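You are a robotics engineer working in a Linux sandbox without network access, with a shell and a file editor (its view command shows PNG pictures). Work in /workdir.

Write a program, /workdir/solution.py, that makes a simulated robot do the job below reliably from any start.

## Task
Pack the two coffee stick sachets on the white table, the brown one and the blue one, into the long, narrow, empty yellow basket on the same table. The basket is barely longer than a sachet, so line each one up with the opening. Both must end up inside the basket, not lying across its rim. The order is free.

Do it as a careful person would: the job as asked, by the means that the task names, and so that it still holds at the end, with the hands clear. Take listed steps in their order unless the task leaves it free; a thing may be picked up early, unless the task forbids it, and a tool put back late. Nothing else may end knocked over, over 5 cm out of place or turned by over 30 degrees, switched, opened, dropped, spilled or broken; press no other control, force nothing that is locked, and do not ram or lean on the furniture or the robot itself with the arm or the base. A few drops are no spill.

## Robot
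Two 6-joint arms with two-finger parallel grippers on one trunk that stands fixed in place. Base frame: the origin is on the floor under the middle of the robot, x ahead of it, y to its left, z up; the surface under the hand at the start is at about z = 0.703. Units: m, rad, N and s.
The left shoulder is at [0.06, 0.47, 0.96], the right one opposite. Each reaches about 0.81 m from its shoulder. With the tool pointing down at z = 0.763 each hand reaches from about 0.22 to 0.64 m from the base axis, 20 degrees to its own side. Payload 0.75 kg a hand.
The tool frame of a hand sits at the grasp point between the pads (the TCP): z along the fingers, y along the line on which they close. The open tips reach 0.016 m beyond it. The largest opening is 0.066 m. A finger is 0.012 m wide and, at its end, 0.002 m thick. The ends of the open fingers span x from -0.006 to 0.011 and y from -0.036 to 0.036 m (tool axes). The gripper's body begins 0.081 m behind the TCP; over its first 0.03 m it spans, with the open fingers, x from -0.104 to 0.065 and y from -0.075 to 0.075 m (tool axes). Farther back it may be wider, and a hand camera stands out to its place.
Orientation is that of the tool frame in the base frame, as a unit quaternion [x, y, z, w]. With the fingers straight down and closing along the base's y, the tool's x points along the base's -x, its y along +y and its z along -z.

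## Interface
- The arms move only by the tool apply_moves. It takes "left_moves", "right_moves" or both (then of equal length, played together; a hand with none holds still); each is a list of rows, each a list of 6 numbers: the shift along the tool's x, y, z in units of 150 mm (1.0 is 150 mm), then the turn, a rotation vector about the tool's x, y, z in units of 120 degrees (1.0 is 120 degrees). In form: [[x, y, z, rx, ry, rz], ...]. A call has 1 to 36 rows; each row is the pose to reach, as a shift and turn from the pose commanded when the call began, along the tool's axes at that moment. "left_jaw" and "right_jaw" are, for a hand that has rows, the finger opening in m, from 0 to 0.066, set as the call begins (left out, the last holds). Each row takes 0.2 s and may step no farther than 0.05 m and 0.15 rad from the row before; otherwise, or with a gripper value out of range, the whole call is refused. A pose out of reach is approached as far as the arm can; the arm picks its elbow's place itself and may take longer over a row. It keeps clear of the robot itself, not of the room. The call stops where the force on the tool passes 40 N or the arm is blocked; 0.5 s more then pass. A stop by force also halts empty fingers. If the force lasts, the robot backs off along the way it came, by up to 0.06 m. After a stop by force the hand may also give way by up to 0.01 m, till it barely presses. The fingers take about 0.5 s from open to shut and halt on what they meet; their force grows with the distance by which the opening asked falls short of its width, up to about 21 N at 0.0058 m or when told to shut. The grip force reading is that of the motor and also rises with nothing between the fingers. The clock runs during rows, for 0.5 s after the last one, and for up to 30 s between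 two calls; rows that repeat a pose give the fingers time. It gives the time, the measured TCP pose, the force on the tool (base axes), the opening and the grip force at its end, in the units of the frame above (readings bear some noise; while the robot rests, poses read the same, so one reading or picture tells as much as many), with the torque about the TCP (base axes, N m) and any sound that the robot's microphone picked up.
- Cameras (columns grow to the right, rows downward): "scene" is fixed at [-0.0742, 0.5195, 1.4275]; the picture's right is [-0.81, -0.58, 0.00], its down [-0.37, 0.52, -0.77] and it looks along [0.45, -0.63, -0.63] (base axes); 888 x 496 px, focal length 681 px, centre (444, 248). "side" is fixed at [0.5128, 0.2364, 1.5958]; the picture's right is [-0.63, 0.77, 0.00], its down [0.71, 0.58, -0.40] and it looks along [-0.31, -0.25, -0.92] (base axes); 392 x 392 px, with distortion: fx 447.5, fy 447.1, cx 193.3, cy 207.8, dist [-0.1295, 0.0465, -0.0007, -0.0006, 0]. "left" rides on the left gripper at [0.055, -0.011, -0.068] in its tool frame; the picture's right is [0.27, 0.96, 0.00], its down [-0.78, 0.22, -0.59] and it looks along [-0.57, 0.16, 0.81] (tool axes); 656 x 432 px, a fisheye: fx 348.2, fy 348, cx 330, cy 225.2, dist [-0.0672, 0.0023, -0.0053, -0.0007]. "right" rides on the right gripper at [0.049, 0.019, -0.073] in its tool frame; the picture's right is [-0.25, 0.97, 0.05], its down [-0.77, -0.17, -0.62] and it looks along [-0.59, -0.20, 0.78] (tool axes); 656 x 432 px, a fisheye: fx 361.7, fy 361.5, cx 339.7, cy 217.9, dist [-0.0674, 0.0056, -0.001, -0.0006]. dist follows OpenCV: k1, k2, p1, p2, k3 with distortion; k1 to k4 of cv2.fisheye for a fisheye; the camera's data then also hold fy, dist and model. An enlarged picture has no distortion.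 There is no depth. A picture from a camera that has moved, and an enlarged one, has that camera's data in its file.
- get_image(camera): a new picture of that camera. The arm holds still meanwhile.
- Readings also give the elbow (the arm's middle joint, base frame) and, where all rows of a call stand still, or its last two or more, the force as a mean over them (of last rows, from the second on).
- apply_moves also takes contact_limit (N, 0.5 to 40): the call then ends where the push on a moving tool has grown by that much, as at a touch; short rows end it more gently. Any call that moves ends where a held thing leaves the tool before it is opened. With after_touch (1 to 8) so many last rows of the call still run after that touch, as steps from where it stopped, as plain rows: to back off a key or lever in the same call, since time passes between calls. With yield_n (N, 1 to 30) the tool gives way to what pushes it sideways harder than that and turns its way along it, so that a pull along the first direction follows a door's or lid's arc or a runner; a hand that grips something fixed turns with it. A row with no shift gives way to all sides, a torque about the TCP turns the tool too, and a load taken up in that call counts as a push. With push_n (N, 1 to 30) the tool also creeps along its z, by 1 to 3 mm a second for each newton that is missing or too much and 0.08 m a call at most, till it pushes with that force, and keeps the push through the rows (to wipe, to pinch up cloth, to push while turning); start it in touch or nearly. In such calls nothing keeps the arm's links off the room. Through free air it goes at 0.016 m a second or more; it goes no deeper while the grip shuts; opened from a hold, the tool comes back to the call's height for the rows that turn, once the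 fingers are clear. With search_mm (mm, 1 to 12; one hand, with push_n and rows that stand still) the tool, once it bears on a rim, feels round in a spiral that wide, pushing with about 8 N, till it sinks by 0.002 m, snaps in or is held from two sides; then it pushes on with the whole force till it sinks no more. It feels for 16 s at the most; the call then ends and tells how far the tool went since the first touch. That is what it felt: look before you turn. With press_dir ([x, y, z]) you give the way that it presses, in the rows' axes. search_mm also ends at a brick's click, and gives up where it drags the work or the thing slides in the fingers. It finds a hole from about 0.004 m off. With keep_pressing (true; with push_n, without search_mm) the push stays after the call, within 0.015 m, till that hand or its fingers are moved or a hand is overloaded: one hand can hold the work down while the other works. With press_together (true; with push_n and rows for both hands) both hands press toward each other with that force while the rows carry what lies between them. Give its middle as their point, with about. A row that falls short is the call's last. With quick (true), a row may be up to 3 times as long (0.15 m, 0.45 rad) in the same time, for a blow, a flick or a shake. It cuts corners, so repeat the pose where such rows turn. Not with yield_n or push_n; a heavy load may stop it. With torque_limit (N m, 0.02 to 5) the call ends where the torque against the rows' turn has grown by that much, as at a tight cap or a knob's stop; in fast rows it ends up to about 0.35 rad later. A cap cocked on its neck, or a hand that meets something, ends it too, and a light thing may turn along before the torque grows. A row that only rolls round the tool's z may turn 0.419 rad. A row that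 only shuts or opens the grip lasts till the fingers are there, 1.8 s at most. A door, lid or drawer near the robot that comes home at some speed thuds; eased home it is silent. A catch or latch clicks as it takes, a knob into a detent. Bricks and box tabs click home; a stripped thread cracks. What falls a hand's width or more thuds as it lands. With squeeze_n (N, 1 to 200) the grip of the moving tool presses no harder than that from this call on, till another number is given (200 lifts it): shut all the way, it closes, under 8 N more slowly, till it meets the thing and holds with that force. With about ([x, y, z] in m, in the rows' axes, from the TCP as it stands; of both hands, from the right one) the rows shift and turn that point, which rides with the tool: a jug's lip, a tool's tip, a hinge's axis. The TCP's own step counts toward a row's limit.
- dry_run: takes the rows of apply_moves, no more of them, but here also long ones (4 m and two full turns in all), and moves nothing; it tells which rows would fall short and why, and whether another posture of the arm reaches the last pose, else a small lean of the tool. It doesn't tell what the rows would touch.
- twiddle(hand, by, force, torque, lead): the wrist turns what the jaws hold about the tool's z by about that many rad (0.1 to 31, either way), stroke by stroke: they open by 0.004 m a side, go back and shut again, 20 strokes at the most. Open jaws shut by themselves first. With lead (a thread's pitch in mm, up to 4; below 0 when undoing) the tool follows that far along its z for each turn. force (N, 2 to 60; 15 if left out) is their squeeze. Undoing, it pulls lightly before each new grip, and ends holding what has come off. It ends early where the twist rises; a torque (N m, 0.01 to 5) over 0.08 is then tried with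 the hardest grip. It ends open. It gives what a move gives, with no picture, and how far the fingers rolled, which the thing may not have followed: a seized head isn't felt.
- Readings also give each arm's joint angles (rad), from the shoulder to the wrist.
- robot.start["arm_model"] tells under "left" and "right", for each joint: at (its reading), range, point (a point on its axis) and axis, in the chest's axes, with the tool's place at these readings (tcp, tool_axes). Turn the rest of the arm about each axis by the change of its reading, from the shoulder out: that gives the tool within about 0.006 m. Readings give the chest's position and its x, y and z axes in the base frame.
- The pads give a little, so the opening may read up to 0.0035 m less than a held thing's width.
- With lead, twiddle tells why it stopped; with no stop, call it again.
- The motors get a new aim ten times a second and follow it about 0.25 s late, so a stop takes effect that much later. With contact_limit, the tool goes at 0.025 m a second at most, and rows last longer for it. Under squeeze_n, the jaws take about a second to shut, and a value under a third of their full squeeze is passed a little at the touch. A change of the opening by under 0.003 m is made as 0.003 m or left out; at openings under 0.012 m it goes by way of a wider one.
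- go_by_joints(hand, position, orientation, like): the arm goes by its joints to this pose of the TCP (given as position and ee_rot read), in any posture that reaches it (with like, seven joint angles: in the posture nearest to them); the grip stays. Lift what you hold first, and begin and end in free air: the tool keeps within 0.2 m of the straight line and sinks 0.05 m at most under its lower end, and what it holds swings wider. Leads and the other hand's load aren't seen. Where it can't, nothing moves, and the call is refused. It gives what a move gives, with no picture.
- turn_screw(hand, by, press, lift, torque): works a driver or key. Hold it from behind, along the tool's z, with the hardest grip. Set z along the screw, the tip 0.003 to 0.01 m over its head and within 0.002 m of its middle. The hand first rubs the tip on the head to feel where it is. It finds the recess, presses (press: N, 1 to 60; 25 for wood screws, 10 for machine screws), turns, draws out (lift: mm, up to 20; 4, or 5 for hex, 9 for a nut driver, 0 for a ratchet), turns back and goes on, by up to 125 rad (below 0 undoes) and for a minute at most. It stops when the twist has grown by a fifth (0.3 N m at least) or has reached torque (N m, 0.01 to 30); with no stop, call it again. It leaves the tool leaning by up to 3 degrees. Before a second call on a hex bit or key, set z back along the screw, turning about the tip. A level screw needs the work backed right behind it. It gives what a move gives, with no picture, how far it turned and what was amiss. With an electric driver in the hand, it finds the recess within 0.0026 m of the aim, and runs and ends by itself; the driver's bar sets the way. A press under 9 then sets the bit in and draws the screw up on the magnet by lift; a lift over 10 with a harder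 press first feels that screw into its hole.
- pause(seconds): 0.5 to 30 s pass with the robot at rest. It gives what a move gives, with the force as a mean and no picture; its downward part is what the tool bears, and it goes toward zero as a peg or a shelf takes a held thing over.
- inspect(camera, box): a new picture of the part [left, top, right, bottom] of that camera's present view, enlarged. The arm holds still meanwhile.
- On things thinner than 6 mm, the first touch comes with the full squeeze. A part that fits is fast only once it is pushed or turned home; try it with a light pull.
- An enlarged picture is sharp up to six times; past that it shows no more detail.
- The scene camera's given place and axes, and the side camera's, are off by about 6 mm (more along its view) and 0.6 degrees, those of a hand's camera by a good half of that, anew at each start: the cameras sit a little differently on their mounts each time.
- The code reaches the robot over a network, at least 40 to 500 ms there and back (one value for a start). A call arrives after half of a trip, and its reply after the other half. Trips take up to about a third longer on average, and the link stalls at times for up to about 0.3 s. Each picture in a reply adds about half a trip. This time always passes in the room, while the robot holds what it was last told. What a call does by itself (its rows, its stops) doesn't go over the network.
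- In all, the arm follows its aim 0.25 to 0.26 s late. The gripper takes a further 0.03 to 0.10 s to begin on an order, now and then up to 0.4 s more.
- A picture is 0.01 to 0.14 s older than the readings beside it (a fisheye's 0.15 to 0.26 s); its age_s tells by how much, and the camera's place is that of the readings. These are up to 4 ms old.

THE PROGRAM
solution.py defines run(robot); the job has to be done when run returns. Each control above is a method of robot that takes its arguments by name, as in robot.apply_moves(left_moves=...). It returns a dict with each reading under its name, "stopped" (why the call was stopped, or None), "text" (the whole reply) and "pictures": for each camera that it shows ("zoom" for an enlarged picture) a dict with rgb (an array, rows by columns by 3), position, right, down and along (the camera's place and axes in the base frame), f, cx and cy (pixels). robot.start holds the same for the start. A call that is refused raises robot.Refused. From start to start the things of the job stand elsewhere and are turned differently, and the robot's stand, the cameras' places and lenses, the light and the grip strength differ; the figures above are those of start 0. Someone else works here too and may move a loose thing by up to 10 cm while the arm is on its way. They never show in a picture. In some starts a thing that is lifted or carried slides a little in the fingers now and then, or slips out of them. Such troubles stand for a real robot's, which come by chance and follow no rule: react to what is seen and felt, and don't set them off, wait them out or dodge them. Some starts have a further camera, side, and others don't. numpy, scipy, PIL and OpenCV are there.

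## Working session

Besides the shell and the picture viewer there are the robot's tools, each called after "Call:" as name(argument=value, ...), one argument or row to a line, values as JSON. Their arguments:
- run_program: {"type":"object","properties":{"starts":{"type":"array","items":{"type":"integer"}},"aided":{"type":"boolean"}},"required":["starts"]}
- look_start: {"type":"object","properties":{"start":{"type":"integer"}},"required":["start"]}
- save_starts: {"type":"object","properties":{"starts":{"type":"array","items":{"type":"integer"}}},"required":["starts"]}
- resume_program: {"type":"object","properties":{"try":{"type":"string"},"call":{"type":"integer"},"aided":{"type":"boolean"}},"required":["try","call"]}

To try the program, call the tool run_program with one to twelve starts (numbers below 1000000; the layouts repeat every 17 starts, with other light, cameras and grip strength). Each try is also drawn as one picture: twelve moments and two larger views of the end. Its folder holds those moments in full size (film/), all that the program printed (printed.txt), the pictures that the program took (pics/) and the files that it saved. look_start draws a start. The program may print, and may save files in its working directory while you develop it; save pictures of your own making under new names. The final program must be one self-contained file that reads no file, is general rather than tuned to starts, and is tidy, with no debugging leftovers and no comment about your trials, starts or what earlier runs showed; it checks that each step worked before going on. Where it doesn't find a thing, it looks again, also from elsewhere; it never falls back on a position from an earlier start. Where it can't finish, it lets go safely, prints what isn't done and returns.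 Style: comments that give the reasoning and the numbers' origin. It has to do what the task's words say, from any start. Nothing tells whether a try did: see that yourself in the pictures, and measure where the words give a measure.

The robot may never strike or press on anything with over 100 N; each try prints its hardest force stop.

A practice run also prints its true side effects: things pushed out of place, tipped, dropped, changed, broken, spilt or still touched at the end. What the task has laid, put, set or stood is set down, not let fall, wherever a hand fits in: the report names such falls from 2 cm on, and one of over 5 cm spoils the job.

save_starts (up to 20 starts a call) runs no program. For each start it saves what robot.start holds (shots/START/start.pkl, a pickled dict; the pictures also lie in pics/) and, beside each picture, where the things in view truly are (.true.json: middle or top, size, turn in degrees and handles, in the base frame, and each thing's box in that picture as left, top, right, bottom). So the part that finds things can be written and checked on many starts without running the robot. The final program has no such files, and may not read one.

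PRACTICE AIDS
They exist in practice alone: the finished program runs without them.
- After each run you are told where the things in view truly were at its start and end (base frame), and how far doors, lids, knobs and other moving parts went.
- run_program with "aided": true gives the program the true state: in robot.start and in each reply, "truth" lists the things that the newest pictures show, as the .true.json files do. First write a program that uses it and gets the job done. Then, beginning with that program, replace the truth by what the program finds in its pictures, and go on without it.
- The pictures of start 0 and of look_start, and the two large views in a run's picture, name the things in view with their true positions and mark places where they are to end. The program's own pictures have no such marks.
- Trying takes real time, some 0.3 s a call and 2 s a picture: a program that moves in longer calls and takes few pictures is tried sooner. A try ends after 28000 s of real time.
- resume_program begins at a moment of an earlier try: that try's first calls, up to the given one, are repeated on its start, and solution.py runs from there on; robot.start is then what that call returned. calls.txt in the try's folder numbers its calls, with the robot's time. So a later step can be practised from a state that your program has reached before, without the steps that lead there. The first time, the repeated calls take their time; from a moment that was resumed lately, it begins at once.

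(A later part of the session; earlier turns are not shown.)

Call:
run_program(
  starts=[100,101,102,103,104,105,106,107,108,109],
  aided=true,
)

```text
start 100: the program ran to its end; ended at 242 s after 179 calls; force stops 0; side effects: none; picture: runs/019_start100/film.png
truly, at the start (base frame, m): coffee stick middle [0.438, 0.096, 0.717], turned -101.0 degrees; yellow basket middle [0.505, -0.058, 0.73], turned -166.0 degrees; coffee stick middle [0.442, 0.117, 0.712], turned -101.0 degrees; green noodle cooker cook key middle [0.457, -0.177, 0.962], slid to -0.0 (shut 0.0, open 0.003); green noodle cooker water key middle [0.457, -0.232, 0.962], slid to -0.0 (shut 0.0, open 0.003); green noodle cooker stop key middle [0.457, -0.287, 0.962], slid to -0.0 (shut 0.0, open 0.003); blue plate middle [0.441, 0.115, 0.713], turned 169.0 degrees; green noodle cooker middle [0.477, -0.232, 0.831], turned -90.0 degrees; bowl lid carton middle [0.711, 0.081, 1.075], turned 180.0 degrees; napkin box middle [0.72, 0.081, 0.839], turned 180.0 degrees; green noodle cooker tank middle [0.623, -0.232, 0.85], turned -90.0 degrees
truly, at the end (base frame, m): coffee stick middle [0.503, -0.052, 0.716], turned 105.0 degrees; yellow basket middle [0.503, -0.051, 0.73], turned -164.0 degrees; coffee stick middle [0.509, -0.072, 0.71], turned -74.0 degrees; green noodle cooker water key middle [0.457, -0.232, 0.962], slid to -0.0 (shut 0.0, open 0.003); green noodle cooker stop key middle [0.457, -0.287, 0.962], slid to -0.0 (shut 0.0, open 0.003); green noodle cooker cook key middle [0.457, -0.177, 0.962], slid to -0.0 (shut 0.0, open 0.003); blue plate middle [0.449, 0.129, 0.713], turned 167.0 degrees; green noodle cooker middle [0.477, -0.232, 0.831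], turned -90.0 degrees; bowl lid carton middle [0.711, 0.081, 1.075], turned 180.0 degrees; napkin box middle [0.72, 0.081, 0.839], turned 180.0 degrees; electric kettle middle [0.559, -0.496, 1.029], turned -165.0 degrees; kettle lid middle [0.581, -0.491, 1.108], turned to -0.0 degrees (shut 0.0, open 82.0)
truly, parts that move: green noodle cooker cook key slides from 0 (shut) to 3 (open) mm: -0 at the start, -0 to -0 on the way, -0 at the end; green noodle cooker water key slides from 0 (shut) to 3 (open) mm: -0 at the start, -0 to -0 on the way, -0 at the end; green noodle cooker stop key slides from 0 (shut) to 3 (open) mm: -0 at the start, -0 to -0 on the way, -0 at the end; kettle lid turns from 0 (shut) to 82 (open) degrees: -0 at the start, -0 to -0 on the way, -0 at the end
Setback: a move was stopped (stopped in row 7 (left hand): the held thing left the tool; the commanded pose is now the measured one).
Setback: a move was stopped (stopped in row 7 (left hand): the held thing left the tool; the commanded pose is now the measured one).
Setback: the blue sachet slipped out of the fingers.
Both sachets lie in the basket.

start 101: the program ran to its end; ended at 127 s after 113 calls; force stops 0; side effects: none; picture: runs/019_start101/film.png
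truly, at the start (base frame, m): coffee stick middle [0.366, 0.181, 0.728], turned 87.0 degrees; yellow basket middle [0.471, 0.022, 0.734], turned 20.0 degrees; coffee stick middle [0.375, 0.167, 0.722], turned -18.0 degrees; green noodle cooker cook key middle [0.428, -0.103, 0.965], slid to -0.0 (shut 0.0, open 0.003); green noodle cooker water key middle [0.434, -0.157, 0.965], slid to -0.0 (shut 0.0, open 0.003); green noodle cooker stop key middle [0.439, -0.212, 0.965], slid to -0.0 (shut 0.0, open 0.003); green noodle cooker middle [0.454, -0.155, 0.834], turned -84.0 degrees; bowl lid carton middle [0.653, 0.179, 1.089], turned -174.0 degrees; napkin box middle [0.663, 0.18, 0.849], turned -174.0 degrees; green noodle cooker tank middle [0.599, -0.141, 0.853], turned -84.0 degrees; blackout curtain middle [0.321, 0.687, 1.232], its own corners [[0.758, 0.728, 0.054], [-0.084, 0.646, 0.05], [-0.121, 0.642, 2.415], [0.722, 0.728, 2.422]], 1% lying open; blue plate middle [0.367, 0.175, 0.715], turned 178.0 degrees; bag with spare napkins middle [0.615, 0.169, 1.289]; kettle switch middle [0.489, -0.438, 0.979], turned to 0.0 degrees (shut 0.0, open 14.0); electric kettle middle [0.562, -0.41, 1.032], turned -159.0 degrees
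truly, at the end (base frame, m): coffee stick middle [0.475, 0.016, 0.713], turned 117.0 degrees; yellow basket middle [0.47, 0.031, 0.734], turned 21.0 degrees; coffee stick middle [0.464, 0.047, 0.713], turned -64.0 degrees; green noodle cooker stop key middle [0.439, -0.212, 0.965], slid to -0.0 (shut 0.0, open 0.003); blue plate middle [0.366, 0.175, 0.715], turned 178.0 degrees; green noodle cooker water key middle [0.434, -0.157, 0.965], slid to -0.0 (shut 0.0, open 0.003); green noodle cooker cook key middle [0.428, -0.103, 0.965], slid to -0.0 (shut 0.0, open 0.003); bowl lid carton middle [0.653, 0.179, 1.089], turned -174.0 degrees; kettle switch middle [0.489, -0.438, 0.979], turned to 0.0 degrees (shut 0.0, open 14.0); napkin box middle [0.663, 0.18, 0.849], turned -174.0 degrees; black tea box middle [0.463, -0.524, 0.956], turned -174.0 degrees; green noodle cooker middle [0.454, -0.155, 0.834], turned -84.0 degrees; electric kettle middle [0.562, -0.41, 1.032], turned -159.0 degrees; kettle lid middle [0.583, -0.403, 1.111], turned to -0.0 degrees (shut 0.0, open 82.0); kettle base middle [0.586, -0.401, 0.953], turned -159.0 degrees; bag with spare napkins middle [0.615, 0.169, 1.289]
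truly, parts that move: green noodle cooker cook key slides from 0 (shut) to 3 (open) mm: -0 at the start, -0 to -0 on the way, -0 at the end; green noodle cooker water key slides from 0 (shut) to 3 (open) mm: -0 at the start, -0 to -0 on the way, -0 at the end; green noodle cooker stop key slides from 0 (shut) to 3 (open) mm: -0 at the start, -0 to -0 on the way, -0 at the end; kettle switch turns from 0 (shut) to 14 (open) degrees: 0 at the start, 0 to 0 on the way, 0 at the end; kettle lid turns from 0 (shut) to 82 (open) degrees: -0 at the start, -0 to -0 on the way, -0 at the end
Both sachets lie in the basket.

start 102: the program ran to its end; ended at 170 s after 112 calls; force stops 0; side effects: none; picture: runs/019_start102/film.png
truly, at the start (base frame, m): coffee stick middle [0.383, 0.123, 0.721], turned -80.0 degrees; yellow basket middle [0.366, -0.005, 0.731], turned -25.0 degrees; coffee stick middle [0.386, 0.151, 0.717], turned 148.0 degrees; green noodle cooker cook key middle [0.406, -0.132, 0.963], slid to -0.0 (shut 0.0, open 0.003); green noodle cooker water key middle [0.407, -0.187, 0.963], slid to -0.0 (shut 0.0, open 0.003); green noodle cooker stop key middle [0.408, -0.242, 0.963], slid to -0.0 (shut 0.0, open 0.003); green noodle cooker middle [0.427, -0.186, 0.831], turned -89.0 degrees; bowl lid carton middle [0.654, 0.13, 1.075], turned -179.0 degrees; blue plate middle [0.388, 0.141, 0.712], turned -161.0 degrees; bag with spare napkins middle [0.615, 0.123, 1.273]; napkin box middle [0.664, 0.13, 0.843], turned -179.0 degrees; green noodle cooker tank middle [0.573, -0.184, 0.85], turned -89.0 degrees; blackout curtain middle [0.364, 0.664, 1.229], its own corners [[0.804, 0.669, 0.052], [-0.042, 0.656, 0.047],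 [-0.08, 0.655, 2.413], [0.767, 0.671, 2.419]], 1% lying open
truly, at the end (base frame, m): coffee stick middle [0.364, -0.012, 0.71], turned -113.0 degrees; yellow basket middle [0.366, -0.005, 0.731], turned -25.0 degrees; coffee stick middle [0.365, -0.01, 0.718], turned 65.0 degrees; green noodle cooker stop key middle [0.408, -0.242, 0.963], slid to -0.0 (shut 0.0, open 0.003); green noodle cooker water key middle [0.407, -0.187, 0.963], slid to -0.0 (shut 0.0, open 0.003); green noodle cooker cook key middle [0.406, -0.132, 0.963], slid to -0.0 (shut 0.0, open 0.003); blue plate middle [0.388, 0.141, 0.712], turned -162.0 degrees; kettle switch middle [0.439, -0.471, 0.977], turned to 0.0 degrees (shut 0.0, open 14.0); bowl lid carton middle [0.654, 0.13, 1.075], turned -179.0 degrees; green noodle cooker middle [0.427, -0.186, 0.831], turned -89.0 degrees; napkin box middle [0.664, 0.13, 0.843], turned -179.0 degrees; electric kettle middle [0.515, -0.449, 1.03], turned -164.0 degrees; kettle lid middle [0.536, -0.443, 1.108], turned to -0.0 degrees (shut 0.0, open 82.0); black tea box middle [0.406, -0.554, 0.953], turned -179.0 degrees; kettle base middle [0.539, -0.442, 0.95], turned -164.0 degrees; bag with spare napkins middle [0.615, 0.123, 1.273]
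truly, parts that move: green noodle cooker cook key slides from 0 (shut) to 3 (open) mm: -0 at the start, -0 to -0 on the way, -0 at the end; green noodle cooker water key slides from 0 (shut) to 3 (open) mm: -0 at the start, -0 to -0 on the way, -0 at the end; green noodle cooker stop key slides from 0 (shut) to 3 (open) mm: -0 at the start, -0 to -0 on the way, -0 at the end; kettle switch turns from 0 (shut) to 14 (open) degrees: 0 at the start, 0 to 0 on the way, 0 at the end; kettle lid turns from 0 (shut) to 82 (open) degrees: -0 at the start, -0 to -0 on the way, -0 at the end
Both sachets lie in the basket.

start 103: the program ran to its end; ended at 163 s after 112 calls; force stops 0; side effects: none; picture: runs/019_start103/film.png
truly, at the start (base frame, m): coffee stick middle [0.42, 0.222, 0.721], turned 96.0 degrees; yellow basket middle [0.375, 0.01, 0.733], turned -171.0 degrees; coffee stick middle [0.427, 0.168, 0.721], turned 96.0 degrees; green noodle cooker cook key middle [0.476, -0.097, 0.961], slid to -0.0 (shut 0.0, open 0.003); green noodle cooker water key middle [0.482, -0.152, 0.961], slid to -0.0 (shut 0.0, open 0.003); green noodle cooker stop key middle [0.488, -0.207, 0.961], slid to -0.0 (shut 0.0, open 0.003); blue plate middle [0.424, 0.195, 0.711], turned -174.0 degrees; bowl lid carton middle [0.7, 0.186, 1.073], turned -174.0 degrees; green noodle cooker middle [0.502, -0.15, 0.829], turned -84.0 degrees; bag with spare napkins middle [0.661, 0.175, 1.277]; napkin box middle [0.709, 0.187, 0.837], turned -174.0 degrees; green noodle cooker tank middle [0.647, -0.134, 0.849], turned -84.0 degrees
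truly, at the end (base frame, m): coffee stick middle [0.377, -0.013, 0.709], turned 101.0 degrees; yellow basket middle [0.373, 0.008, 0.733], turned -171.0 degrees; coffee stick middle [0.376, -0.005, 0.718], turned 100.0 degrees; blue plate middle [0.424, 0.195, 0.711], turned -174.0 degrees; green noodle cooker stop key middle [0.488, -0.207, 0.961], slid to -0.0 (shut 0.0, open 0.003); green noodle cooker water key middle [0.482, -0.152, 0.961], slid to -0.0 (shut 0.0, open 0.003); green noodle cooker cook key middle [0.476, -0.097, 0.961], slid to -0.0 (shut 0.0, open 0.003); bowl lid carton middle [0.7, 0.186, 1.073], turned -174.0 degrees; kettle switch middle [0.539, -0.432, 0.975], turned to 0.0 degrees (shut 0.0, open 14.0); napkin box middle [0.709, 0.187, 0.837], turned -174.0 degrees; green noodle cooker middle [0.502, -0.15, 0.829], turned -84.0 degrees; black tea box middle [0.52, -0.53, 0.95], turned -160.0 degrees
truly, parts that move: green noodle cooker cook key slides from 0 (shut) to 3 (open) mm: -0 at the start, -0 to -0 on the way, -0 at the end; green noodle cooker water key slides from 0 (shut) to 3 (open) mm: -0 at the start, -0 to -0 on the way, -0 at the end; green noodle cooker stop key slides from 0 (shut) to 3 (open) mm: -0 at the start, -0 to -0 on the way, -0 at the end; kettle switch turns from 0 (shut) to 14 (open) degrees: 0 at the start, 0 to 0 on the way, 0 at the end
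Both sachets lie in the basket.

start 104: the program ran to its end; ended at 138 s after 118 calls; force stops 0; side effects: none; picture: runs/019_start104/film.png
truly, at the start (base frame, m): coffee stick middle [0.394, 0.073, 0.72], turned 93.0 degrees; yellow basket middle [0.402, -0.048, 0.732], turned -177.0 degrees; coffee stick middle [0.393, 0.127, 0.72], turned 93.0 degrees; green noodle cooker cook key middle [0.389, -0.179, 0.96], slid to -0.0 (shut 0.0, open 0.003); green noodle cooker water key middle [0.384, -0.234, 0.96], slid to -0.0 (shut 0.0, open 0.003); green noodle cooker stop key middle [0.38, -0.289, 0.96], slid to -0.0 (shut 0.0, open 0.003); green noodle cooker middle [0.404, -0.235, 0.829], turned -95.0 degrees; green noodle cooker tank middle [0.55, -0.247, 0.848], turned -95.0 degrees; bowl lid carton middle [0.662, 0.057, 1.1], turned 175.0 degrees; blue plate middle [0.394, 0.1, 0.71], turned -177.0 degrees; paper cup carton middle [0.696, -0.267, 0.965], turned -95.0 degrees; kettle switch middle [0.388, -0.519, 0.974], turned to 0.0 degrees (shut 0.0, open 14.0); electric kettle middle [0.465, -0.505, 1.027], turned -170.0 degrees; kettle base middle [0.49, -0.501, 0.948], turned -170.0 degrees; napkin box middle [0.672, 0.056, 0.853], turned 175.0 degrees
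truly, at the end (base frame, m): coffee stick middle [0.396, -0.056, 0.709], turned 93.0 degrees; yellow basket middle [0.396, -0.037, 0.732], turned -177.0 degrees; coffee stick middle [0.396, -0.046, 0.717], turned 92.0 degrees; green noodle cooker stop key middle [0.38, -0.289, 0.96], slid to -0.0 (shut 0.0, open 0.003); green noodle cooker water key middle [0.384, -0.234, 0.96], slid to -0.0 (shut 0.0, open 0.003); green noodle cooker cook key middle [0.389, -0.179, 0.96], slid to -0.0 (shut 0.0, open 0.003); blue plate middle [0.394, 0.1, 0.71], turned -177.0 degrees; kettle switch middle [0.388, -0.519, 0.974], turned to 0.0 degrees (shut 0.0, open 14.0); green noodle cooker middle [0.404, -0.235, 0.829], turned -95.0 degrees; kettle lid middle [0.487, -0.502, 1.106], turned to -0.0 degrees (shut 0.0, open 82.0); electric kettle middle [0.465, -0.505, 1.027], turned -170.0 degrees; bowl lid carton middle [0.662, 0.057, 1.1], turned 175.0 degrees; kettle base middle [0.49, -0.501, 0.948], turned -170.0 degrees; napkin box middle [0.672, 0.056, 0.853], turned 175.0 degrees; black tea box middle [0.365, -0.612, 0.95], turned 169.0 degrees; green noodle cooker tank middle [0.55, -0.247, 0.848], turned -95.0 degrees
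truly, parts that move: green noodle cooker cook key slides from 0 (shut) to 3 (open) mm: -0 at the start, -0 to -0 on the way, -0 at the end; green noodle cooker water key slides from 0 (shut) to 3 (open) mm: -0 at the start, -0 to -0 on the way, -0 at the end; green noodle cooker stop key slides from 0 (shut) to 3 (open) mm: -0 at the start, -0 to -0 on the way, -0 at the end; kettle switch turns from 0 (shut) to 14 (open) degrees: 0 at the start, 0 to 0 on the way, 0 at the end; kettle lid turns from 0 (shut) to 82 (open) degrees: -0 at the start, -0 to -0 on the way, -0 at the end
Both sachets lie in the basket.

start 105: the program ran to its end; ended at 145 s after 116 calls; force stops 0; side effects: none; picture: runs/019_start105/film.png
truly, at the start (base frame, m): coffee stick middle [0.392, 0.131, 0.713], turned 74.0 degrees; yellow basket middle [0.399, -0.049, 0.725], turned 178.0 degrees; coffee stick middle [0.382, 0.089, 0.712], turned 79.0 degrees; green noodle cooker cook key middle [0.391, -0.161, 0.953], slid to -0.0 (shut 0.0, open 0.003); green noodle cooker water key middle [0.387, -0.216, 0.953], slid to -0.0 (shut 0.0, open 0.003); green noodle cooker stop key middle [0.383, -0.271, 0.953], slid to -0.0 (shut 0.0, open 0.003); green noodle cooker middle [0.407, -0.217, 0.821], turned -94.0 degrees; green noodle cooker tank middle [0.553, -0.227, 0.84], turned -94.0 degrees; blue plate middle [0.383, 0.105, 0.703], turned 164.0 degrees; bowl lid carton middle [0.662, 0.078, 1.088], turned 176.0 degrees; napkin box middle [0.671, 0.078, 0.839], turned 176.0 degrees; bag with spare napkins middle [0.621, 0.074, 1.294]; paper cup carton middle [0.699, -0.245, 0.957], turned -94.0 degrees; green noodle cooker cord middle [0.698, -0.111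, 0.706]
truly, at the end (base frame, m): coffee stick middle [0.399, -0.069, 0.701], turned 88.0 degrees; yellow basket middle [0.399, -0.049, 0.725], turned 178.0 degrees; coffee stick middle [0.397, -0.071, 0.71], turned 86.0 degrees; green noodle cooker stop key middle [0.383, -0.271, 0.953], slid to -0.0 (shut 0.0, open 0.003); green noodle cooker water key middle [0.387, -0.216, 0.953], slid to -0.0 (shut 0.0, open 0.003); green noodle cooker cook key middle [0.391, -0.161, 0.953], slid to -0.0 (shut 0.0, open 0.003); blue plate middle [0.383, 0.105, 0.703], turned 164.0 degrees; kettle switch middle [0.394, -0.501, 0.967], turned to 0.0 degrees (shut 0.0, open 14.0); green noodle cooker middle [0.407, -0.217, 0.821], turned -94.0 degrees; bowl lid carton middle [0.662, 0.078, 1.088], turned 176.0 degrees; kettle lid middle [0.493, -0.483, 1.098], turned to -0.0 degrees (shut 0.0, open 82.0); electric kettle middle [0.471, -0.486, 1.02], turned -169.0 degrees; napkin box middle [0.671, 0.078, 0.839], turned 176.0 degrees; kettle base middle [0.496, -0.482, 0.94], turned -169.0 degrees; green noodle cooker tank middle [0.553, -0.227, 0.84], turned -94.0 degrees
truly, parts that move: green noodle cooker cook key slides from 0 (shut) to 3 (open) mm: -0 at the start, -0 to -0 on the way, -0 at the end; green noodle cooker water key slides from 0 (shut) to 3 (open) mm: -0 at the start, -0 to -0 on the way, -0 at the end; green noodle cooker stop key slides from 0 (shut) to 3 (open) mm: -0 at the start, -0 to -0 on the way, -0 at the end; kettle switch turns from 0 (shut) to 14 (open) degrees: 0 at the start, 0 to 0 on the way, 0 at the end; kettle lid turns from 0 (shut) to 82 (open) degrees: -0 at the start, -0 to -0 on the way, -0 at the end
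Both sachets lie in the basket.

start 106: the program ran to its end; ended at 147 s after 118 calls; force stops 0; side effects: none; picture: runs/019_start106/film.png
truly, at the start (base frame, m): coffee stick middle [0.351, 0.205, 0.731], turned -66.0 degrees; yellow basket middle [0.44, 0.058, 0.738], turned 12.0 degrees; coffee stick middle [0.344, 0.209, 0.723], turned 130.0 degrees; green noodle cooker cook key middle [0.405, -0.095, 0.966], slid to -0.0 (shut 0.0, open 0.003); green noodle cooker water key middle [0.409, -0.15, 0.966], slid to -0.0 (shut 0.0, open 0.003); green noodle cooker stop key middle [0.413, -0.205, 0.966], slid to -0.0 (shut 0.0, open 0.003); green noodle cooker middle [0.429, -0.148, 0.834], turned -86.0 degrees; blue plate middle [0.346, 0.203, 0.717], turned -170.0 degrees; green noodle cooker tank middle [0.574, -0.138, 0.853], turned -86.0 degrees; blackout curtain middle [0.32, 0.697, 1.232], its own corners [[0.759, 0.726, 0.055], [-0.085, 0.668, 0.05], [-0.123, 0.665, 2.416], [0.722, 0.726, 2.422]], 1% lying open; bowl lid carton middle [0.639, 0.18, 1.101], turned -176.0 degrees; napkin box middle [0.648, 0.181, 0.852], turned -176.0 degrees; kettle switch middle [0.456, -0.432, 0.98], turned to 0.0 degrees (shut 0.0, open 14.0); bulk barley tea box middle [0.334, 0.436, 0.565], turned -86.0 degrees; electric kettle middle [0.53, -0.406, 1.033], turned -161.0 degrees; paper cup carton middle [0.722, -0.135, 0.948], turned -86.0 degrees
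truly, at the end (base frame, m): coffee stick middle [0.441, 0.056, 0.714], turned -79.0 degrees; yellow basket middle [0.442, 0.059, 0.738], turned 11.0 degrees; coffee stick middle [0.443, 0.061, 0.723], turned 102.0 degrees; green noodle cooker stop key middle [0.413, -0.205, 0.966], slid to -0.0 (shut 0.0, open 0.003); green noodle cooker water key middle [0.409, -0.15, 0.966], slid to -0.0 (shut 0.0, open 0.003); blue plate middle [0.346, 0.203, 0.717], turned -170.0 degrees; green noodle cooker cook key middle [0.405, -0.095, 0.966], slid to -0.0 (shut 0.0, open 0.003); kettle switch middle [0.456, -0.432, 0.98], turned to 0.0 degrees (shut 0.0, open 14.0); bowl lid carton middle [0.639, 0.18, 1.101], turned -176.0 degrees; napkin box middle [0.648, 0.181, 0.852], turned -176.0 degrees; electric kettle middle [0.53, -0.406, 1.033], turned -161.0 degrees; kettle lid middle [0.551, -0.399, 1.111], turned to -0.0 degrees (shut 0.0, open 82.0); green noodle cooker middle [0.429, -0.148, 0.834], turned -86.0 degrees; black tea box middle [0.457, -0.53, 0.956], turned -135.0 degrees; kettle base middle [0.554, -0.398, 0.953], turned -161.0 degrees; bag with spare napkins middle [0.599, 0.171, 1.307]
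truly, parts that move: green noodle cooker cook key slides from 0 (shut) to 3 (open) mm: -0 at the start, -0 to -0 on the way, -0 at the end; green noodle cooker water key slides from 0 (shut) to 3 (open) mm: -0 at the start, -0 to -0 on the way, -0 at the end; green noodle cooker stop key slides from 0 (shut) to 3 (open) mm: -0 at the start, -0 to -0 on the way, -0 at the end; kettle switch turns from 0 (shut) to 14 (open) degrees: 0 at the start, 0 to 0 on the way, 0 at the end; kettle lid turns from 0 (shut) to 82 (open) degrees: -0 at the start, -0 to -0 on the way, -0 at the end
Setback: no clear sight of the blue sachet.
Both sachets lie in the basket.

start 107: the program ran to its end; ended at 134 s after 112 calls; force stops 0; side effects: none; picture: runs/019_start107/film.png
truly, at the start (base frame, m): coffee stick middle [0.382, 0.171, 0.722], turned -109.0 degrees; yellow basket middle [0.365, -0.003, 0.731], turned 177.0 degrees; coffee stick middle [0.385, 0.191, 0.717], turned -113.0 degrees; green noodle cooker cook key middle [0.436, -0.132, 0.963], slid to -0.0 (shut 0.0, open 0.003); green noodle cooker water key middle [0.437, -0.187, 0.963], slid to -0.0 (shut 0.0, open 0.003); green noodle cooker stop key middle [0.439, -0.242, 0.963], slid to -0.0 (shut 0.0, open 0.003); green noodle cooker middle [0.457, -0.187, 0.831], turned -88.0 degrees; blackout curtain middle [0.387, 0.663, 1.229], its own corners [[0.826, 0.672, 0.052], [-0.019, 0.652, 0.047], [-0.057, 0.651, 2.413], [0.79, 0.674, 2.419]], 1% lying open; bowl lid carton middle [0.681, 0.132, 1.113], turned -178.0 degrees; blue plate middle [0.383, 0.183, 0.713], turned 162.0 degrees; green noodle cooker tank middle [0.603, -0.183, 0.85], turned -88.0 degrees; napkin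 box middle [0.692, 0.132, 0.858], turned -178.0 degrees
truly, at the end (base frame, m): coffee stick middle [0.366, -0.013, 0.71], turned -88.0 degrees; yellow basket middle [0.365, -0.003, 0.731], turned 177.0 degrees; coffee stick middle [0.367, 0.015, 0.71], turned -89.0 degrees; green noodle cooker stop key middle [0.439, -0.242, 0.963], slid to -0.0 (shut 0.0, open 0.003); green noodle cooker water key middle [0.437, -0.187, 0.963], slid to -0.0 (shut 0.0, open 0.003); blue plate middle [0.382, 0.183, 0.713], turned 162.0 degrees; green noodle cooker cook key middle [0.436, -0.132, 0.963], slid to -0.0 (shut 0.0, open 0.003); bowl lid carton middle [0.681, 0.132, 1.113], turned -178.0 degrees; green noodle cooker middle [0.457, -0.187, 0.831], turned -88.0 degrees; napkin box middle [0.692, 0.132, 0.858], turned -178.0 degrees; electric kettle middle [0.547, -0.448, 1.03], turned -163.0 degrees; kettle lid middle [0.569, -0.443, 1.108], turned to -0.0 degrees (shut 0.0, open 82.0); black tea box middle [0.469, -0.572, 0.953], turned -163.0 degrees; kettle base middle [0.572, -0.441, 0.95], turned -163.0 degrees
truly, parts that move: green noodle cooker cook key slides from 0 (shut) to 3 (open) mm: -0 at the start, -0 to -0 on the way, -0 at the end; green noodle cooker water key slides from 0 (shut) to 3 (open) mm: -0 at the start, -0 to -0 on the way, -0 at the end; green noodle cooker stop key slides from 0 (shut) to 3 (open) mm: -0 at the start, -0 to -0 on the way, -0 at the end; kettle lid turns from 0 (shut) to 82 (open) degrees: -0 at the start, -0 to -0 on the way, -0 at the end
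Both sachets lie in the basket.

start 108: the program ran to its end; ended at 132 s after 108 calls; force stops 0; side effects: none; picture: runs/019_start108/film.png
truly, at the start (base frame, m): coffee stick middle [0.472, 0.144, 0.705], turned -87.0 degrees; yellow basket middle [0.441, -0.005, 0.721], turned -2.0 degrees; coffee stick middle [0.471, 0.165, 0.702], turned -88.0 degrees; green noodle cooker cook key middle [0.509, -0.118, 0.953], slid to -0.0 (shut 0.0, open 0.003); green noodle cooker water key middle [0.512, -0.172, 0.953], slid to -0.0 (shut 0.0, open 0.003); green noodle cooker stop key middle [0.515, -0.227, 0.953], slid to -0.0 (shut 0.0, open 0.003); blue plate middle [0.471, 0.157, 0.704], turned -177.0 degrees; green noodle cooker middle [0.532, -0.171, 0.822], turned -87.0 degrees; bowl lid carton middle [0.747, 0.154, 1.067], turned -177.0 degrees; blackout curtain middle [0.437, 0.676, 1.22], its own corners [[0.876, 0.698, 0.042], [0.031, 0.653, 0.038], [-0.007, 0.651, 2.403], [0.839, 0.699, 2.41]], 1% lying open
truly, at the end (base frame, m): coffee stick middle [0.44, -0.015, 0.701], turned -91.0 degrees; yellow basket middle [0.44, 0.001, 0.721], turned -2.0 degrees; coffee stick middle [0.44, -0.009, 0.708], turned -91.0 degrees; blue plate middle [0.471, 0.157, 0.704], turned -178.0 degrees; green noodle cooker stop key middle [0.515, -0.227, 0.953], slid to -0.0 (shut 0.0, open 0.003); green noodle cooker water key middle [0.512, -0.172, 0.953], slid to -0.0 (shut 0.0, open 0.003); green noodle cooker cook key middle [0.509, -0.118, 0.953], slid to -0.0 (shut 0.0, open 0.003); kettle switch middle [0.554, -0.455, 0.967], turned to 0.0 degrees (shut 0.0, open 14.0); bowl lid carton middle [0.747, 0.154, 1.067], turned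 -177.0 degrees
truly, parts that move: green noodle cooker cook key slides from 0 (shut) to 3 (open) mm: -0 at the start, -0 to -0 on the way, -0 at the end; green noodle cooker water key slides from 0 (shut) to 3 (open) mm: -0 at the start, -0 to -0 on the way, -0 at the end; green noodle cooker stop key slides from 0 (shut) to 3 (open) mm: -0 at the start, -0 to -0 on the way, -0 at the end; kettle switch turns from 0 (shut) to 14 (open) degrees: 0 at the start, 0 to 0 on the way, 0 at the end
Both sachets lie in the basket.

start 109: the program ran to its end; ended at 143 s after 112 calls; force stops 0; side effects: none; picture: runs/019_start109/film.png
truly, at the start (base frame, m): coffee stick middle [0.434, 0.095, 0.725], turned 99.0 degrees; yellow basket middle [0.413, -0.016, 0.736], turned -10.0 degrees; coffee stick middle [0.425, 0.149, 0.725], turned 99.0 degrees; green noodle cooker cook key middle [0.452, -0.152, 0.967], slid to -0.0 (shut 0.0, open 0.003); green noodle cooker water key middle [0.449, -0.207, 0.967], slid to -0.0 (shut 0.0, open 0.003); green noodle cooker stop key middle [0.446, -0.262, 0.967], slid to -0.0 (shut 0.0, open 0.003); green noodle cooker middle [0.469, -0.208, 0.835], turned -93.0 degrees; green noodle cooker tank middle [0.615, -0.216, 0.854], turned -93.0 degrees; blue plate middle [0.429, 0.122, 0.716], turned -171.0 degrees; bowl lid carton middle [0.717, 0.092, 1.091], turned 177.0 degrees; electric kettle middle [0.538, -0.476, 1.034], turned -168.0 degrees; bag with spare napkins middle [0.677, 0.088, 1.291]; kettle base middle [0.563, -0.471, 0.954], turned -168.0 degrees; paper cup carton middle [0.762, -0.231, 0.975], turned -93.0 degrees; napkin box middle [0.727, 0.092, 0.851], turned 177.0 degrees
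truly, at the end (base frame, m): coffee stick middle [0.414, -0.015, 0.714], turned 78.0 degrees; yellow basket middle [0.413, -0.016, 0.736], turned -10.0 degrees; coffee stick middle [0.413, -0.018, 0.722], turned 79.0 degrees; green noodle cooker stop key middle [0.446, -0.262, 0.967], slid to -0.0 (shut 0.0, open 0.003); green noodle cooker water key middle [0.449, -0.207, 0.967], slid to -0.0 (shut 0.0, open 0.003); green noodle cooker cook key middle [0.452, -0.152, 0.967], slid to -0.0 (shut 0.0, open 0.003); blue plate middle [0.429, 0.122, 0.716], turned -171.0 degrees; green noodle cooker middle [0.469, -0.208, 0.835], turned -93.0 degrees; electric kettle middle [0.538, -0.476, 1.034], turned -168.0 degrees; kettle lid middle [0.56, -0.472, 1.112], turned to -0.0 degrees (shut 0.0, open 82.0); black tea box middle [0.432, -0.583, 0.956], turned -176.0 degrees; bowl lid carton middle [0.717, 0.092, 1.091], turned 177.0 degrees; kettle base middle [0.563, -0.471, 0.954], turned -168.0 degrees; napkin box middle [0.727, 0.092, 0.851], turned 177.0 degrees
truly, parts that move: green noodle cooker cook key slides from 0 (shut) to 3 (open) mm: -0 at the start, -0 to -0 on the way, -0 at the end; green noodle cooker water key slides from 0 (shut) to 3 (open) mm: -0 at the start, -0 to -0 on the way, -0 at the end; green noodle cooker stop key slides from 0 (shut) to 3 (open) mm: -0 at the start, -0 to -0 on the way, -0 at the end; kettle lid turns from 0 (shut) to 82 (open) degrees: -0 at the start, -0 to -0 on the way, -0 at the end
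Both sachets lie in the basket.
```

```bash
cd /workdir && ls && wc -l dev/arm.py dev/vis.py dev/job.py && cat dev/mk.sh && ls runs | tail -20
```

```text
dev
dump.py
pics
runs
shots
solution.py
start0
  207 dev/arm.py
  575 dev/vis.py
  574 dev/job.py
 1356 total
cd /workdir/dev
if [ "$1" = final ]; then cat arm.py vis.py job.py > ../solution.py; else cat arm.py vis.py job.py rec.py dbg.py $1 > ../solution.py; fi
python -m py_compile ../solution.py; rm -rf ../__pycache__
017_start40
017_start7
017_start9
018_start10
018_start13
018_start14
018_start16
018_start20
018_start21
018_start8
019_start100
019_start101
019_start102
019_start103
019_start104
019_start105
019_start106
019_start107
019_start108
019_start109
```

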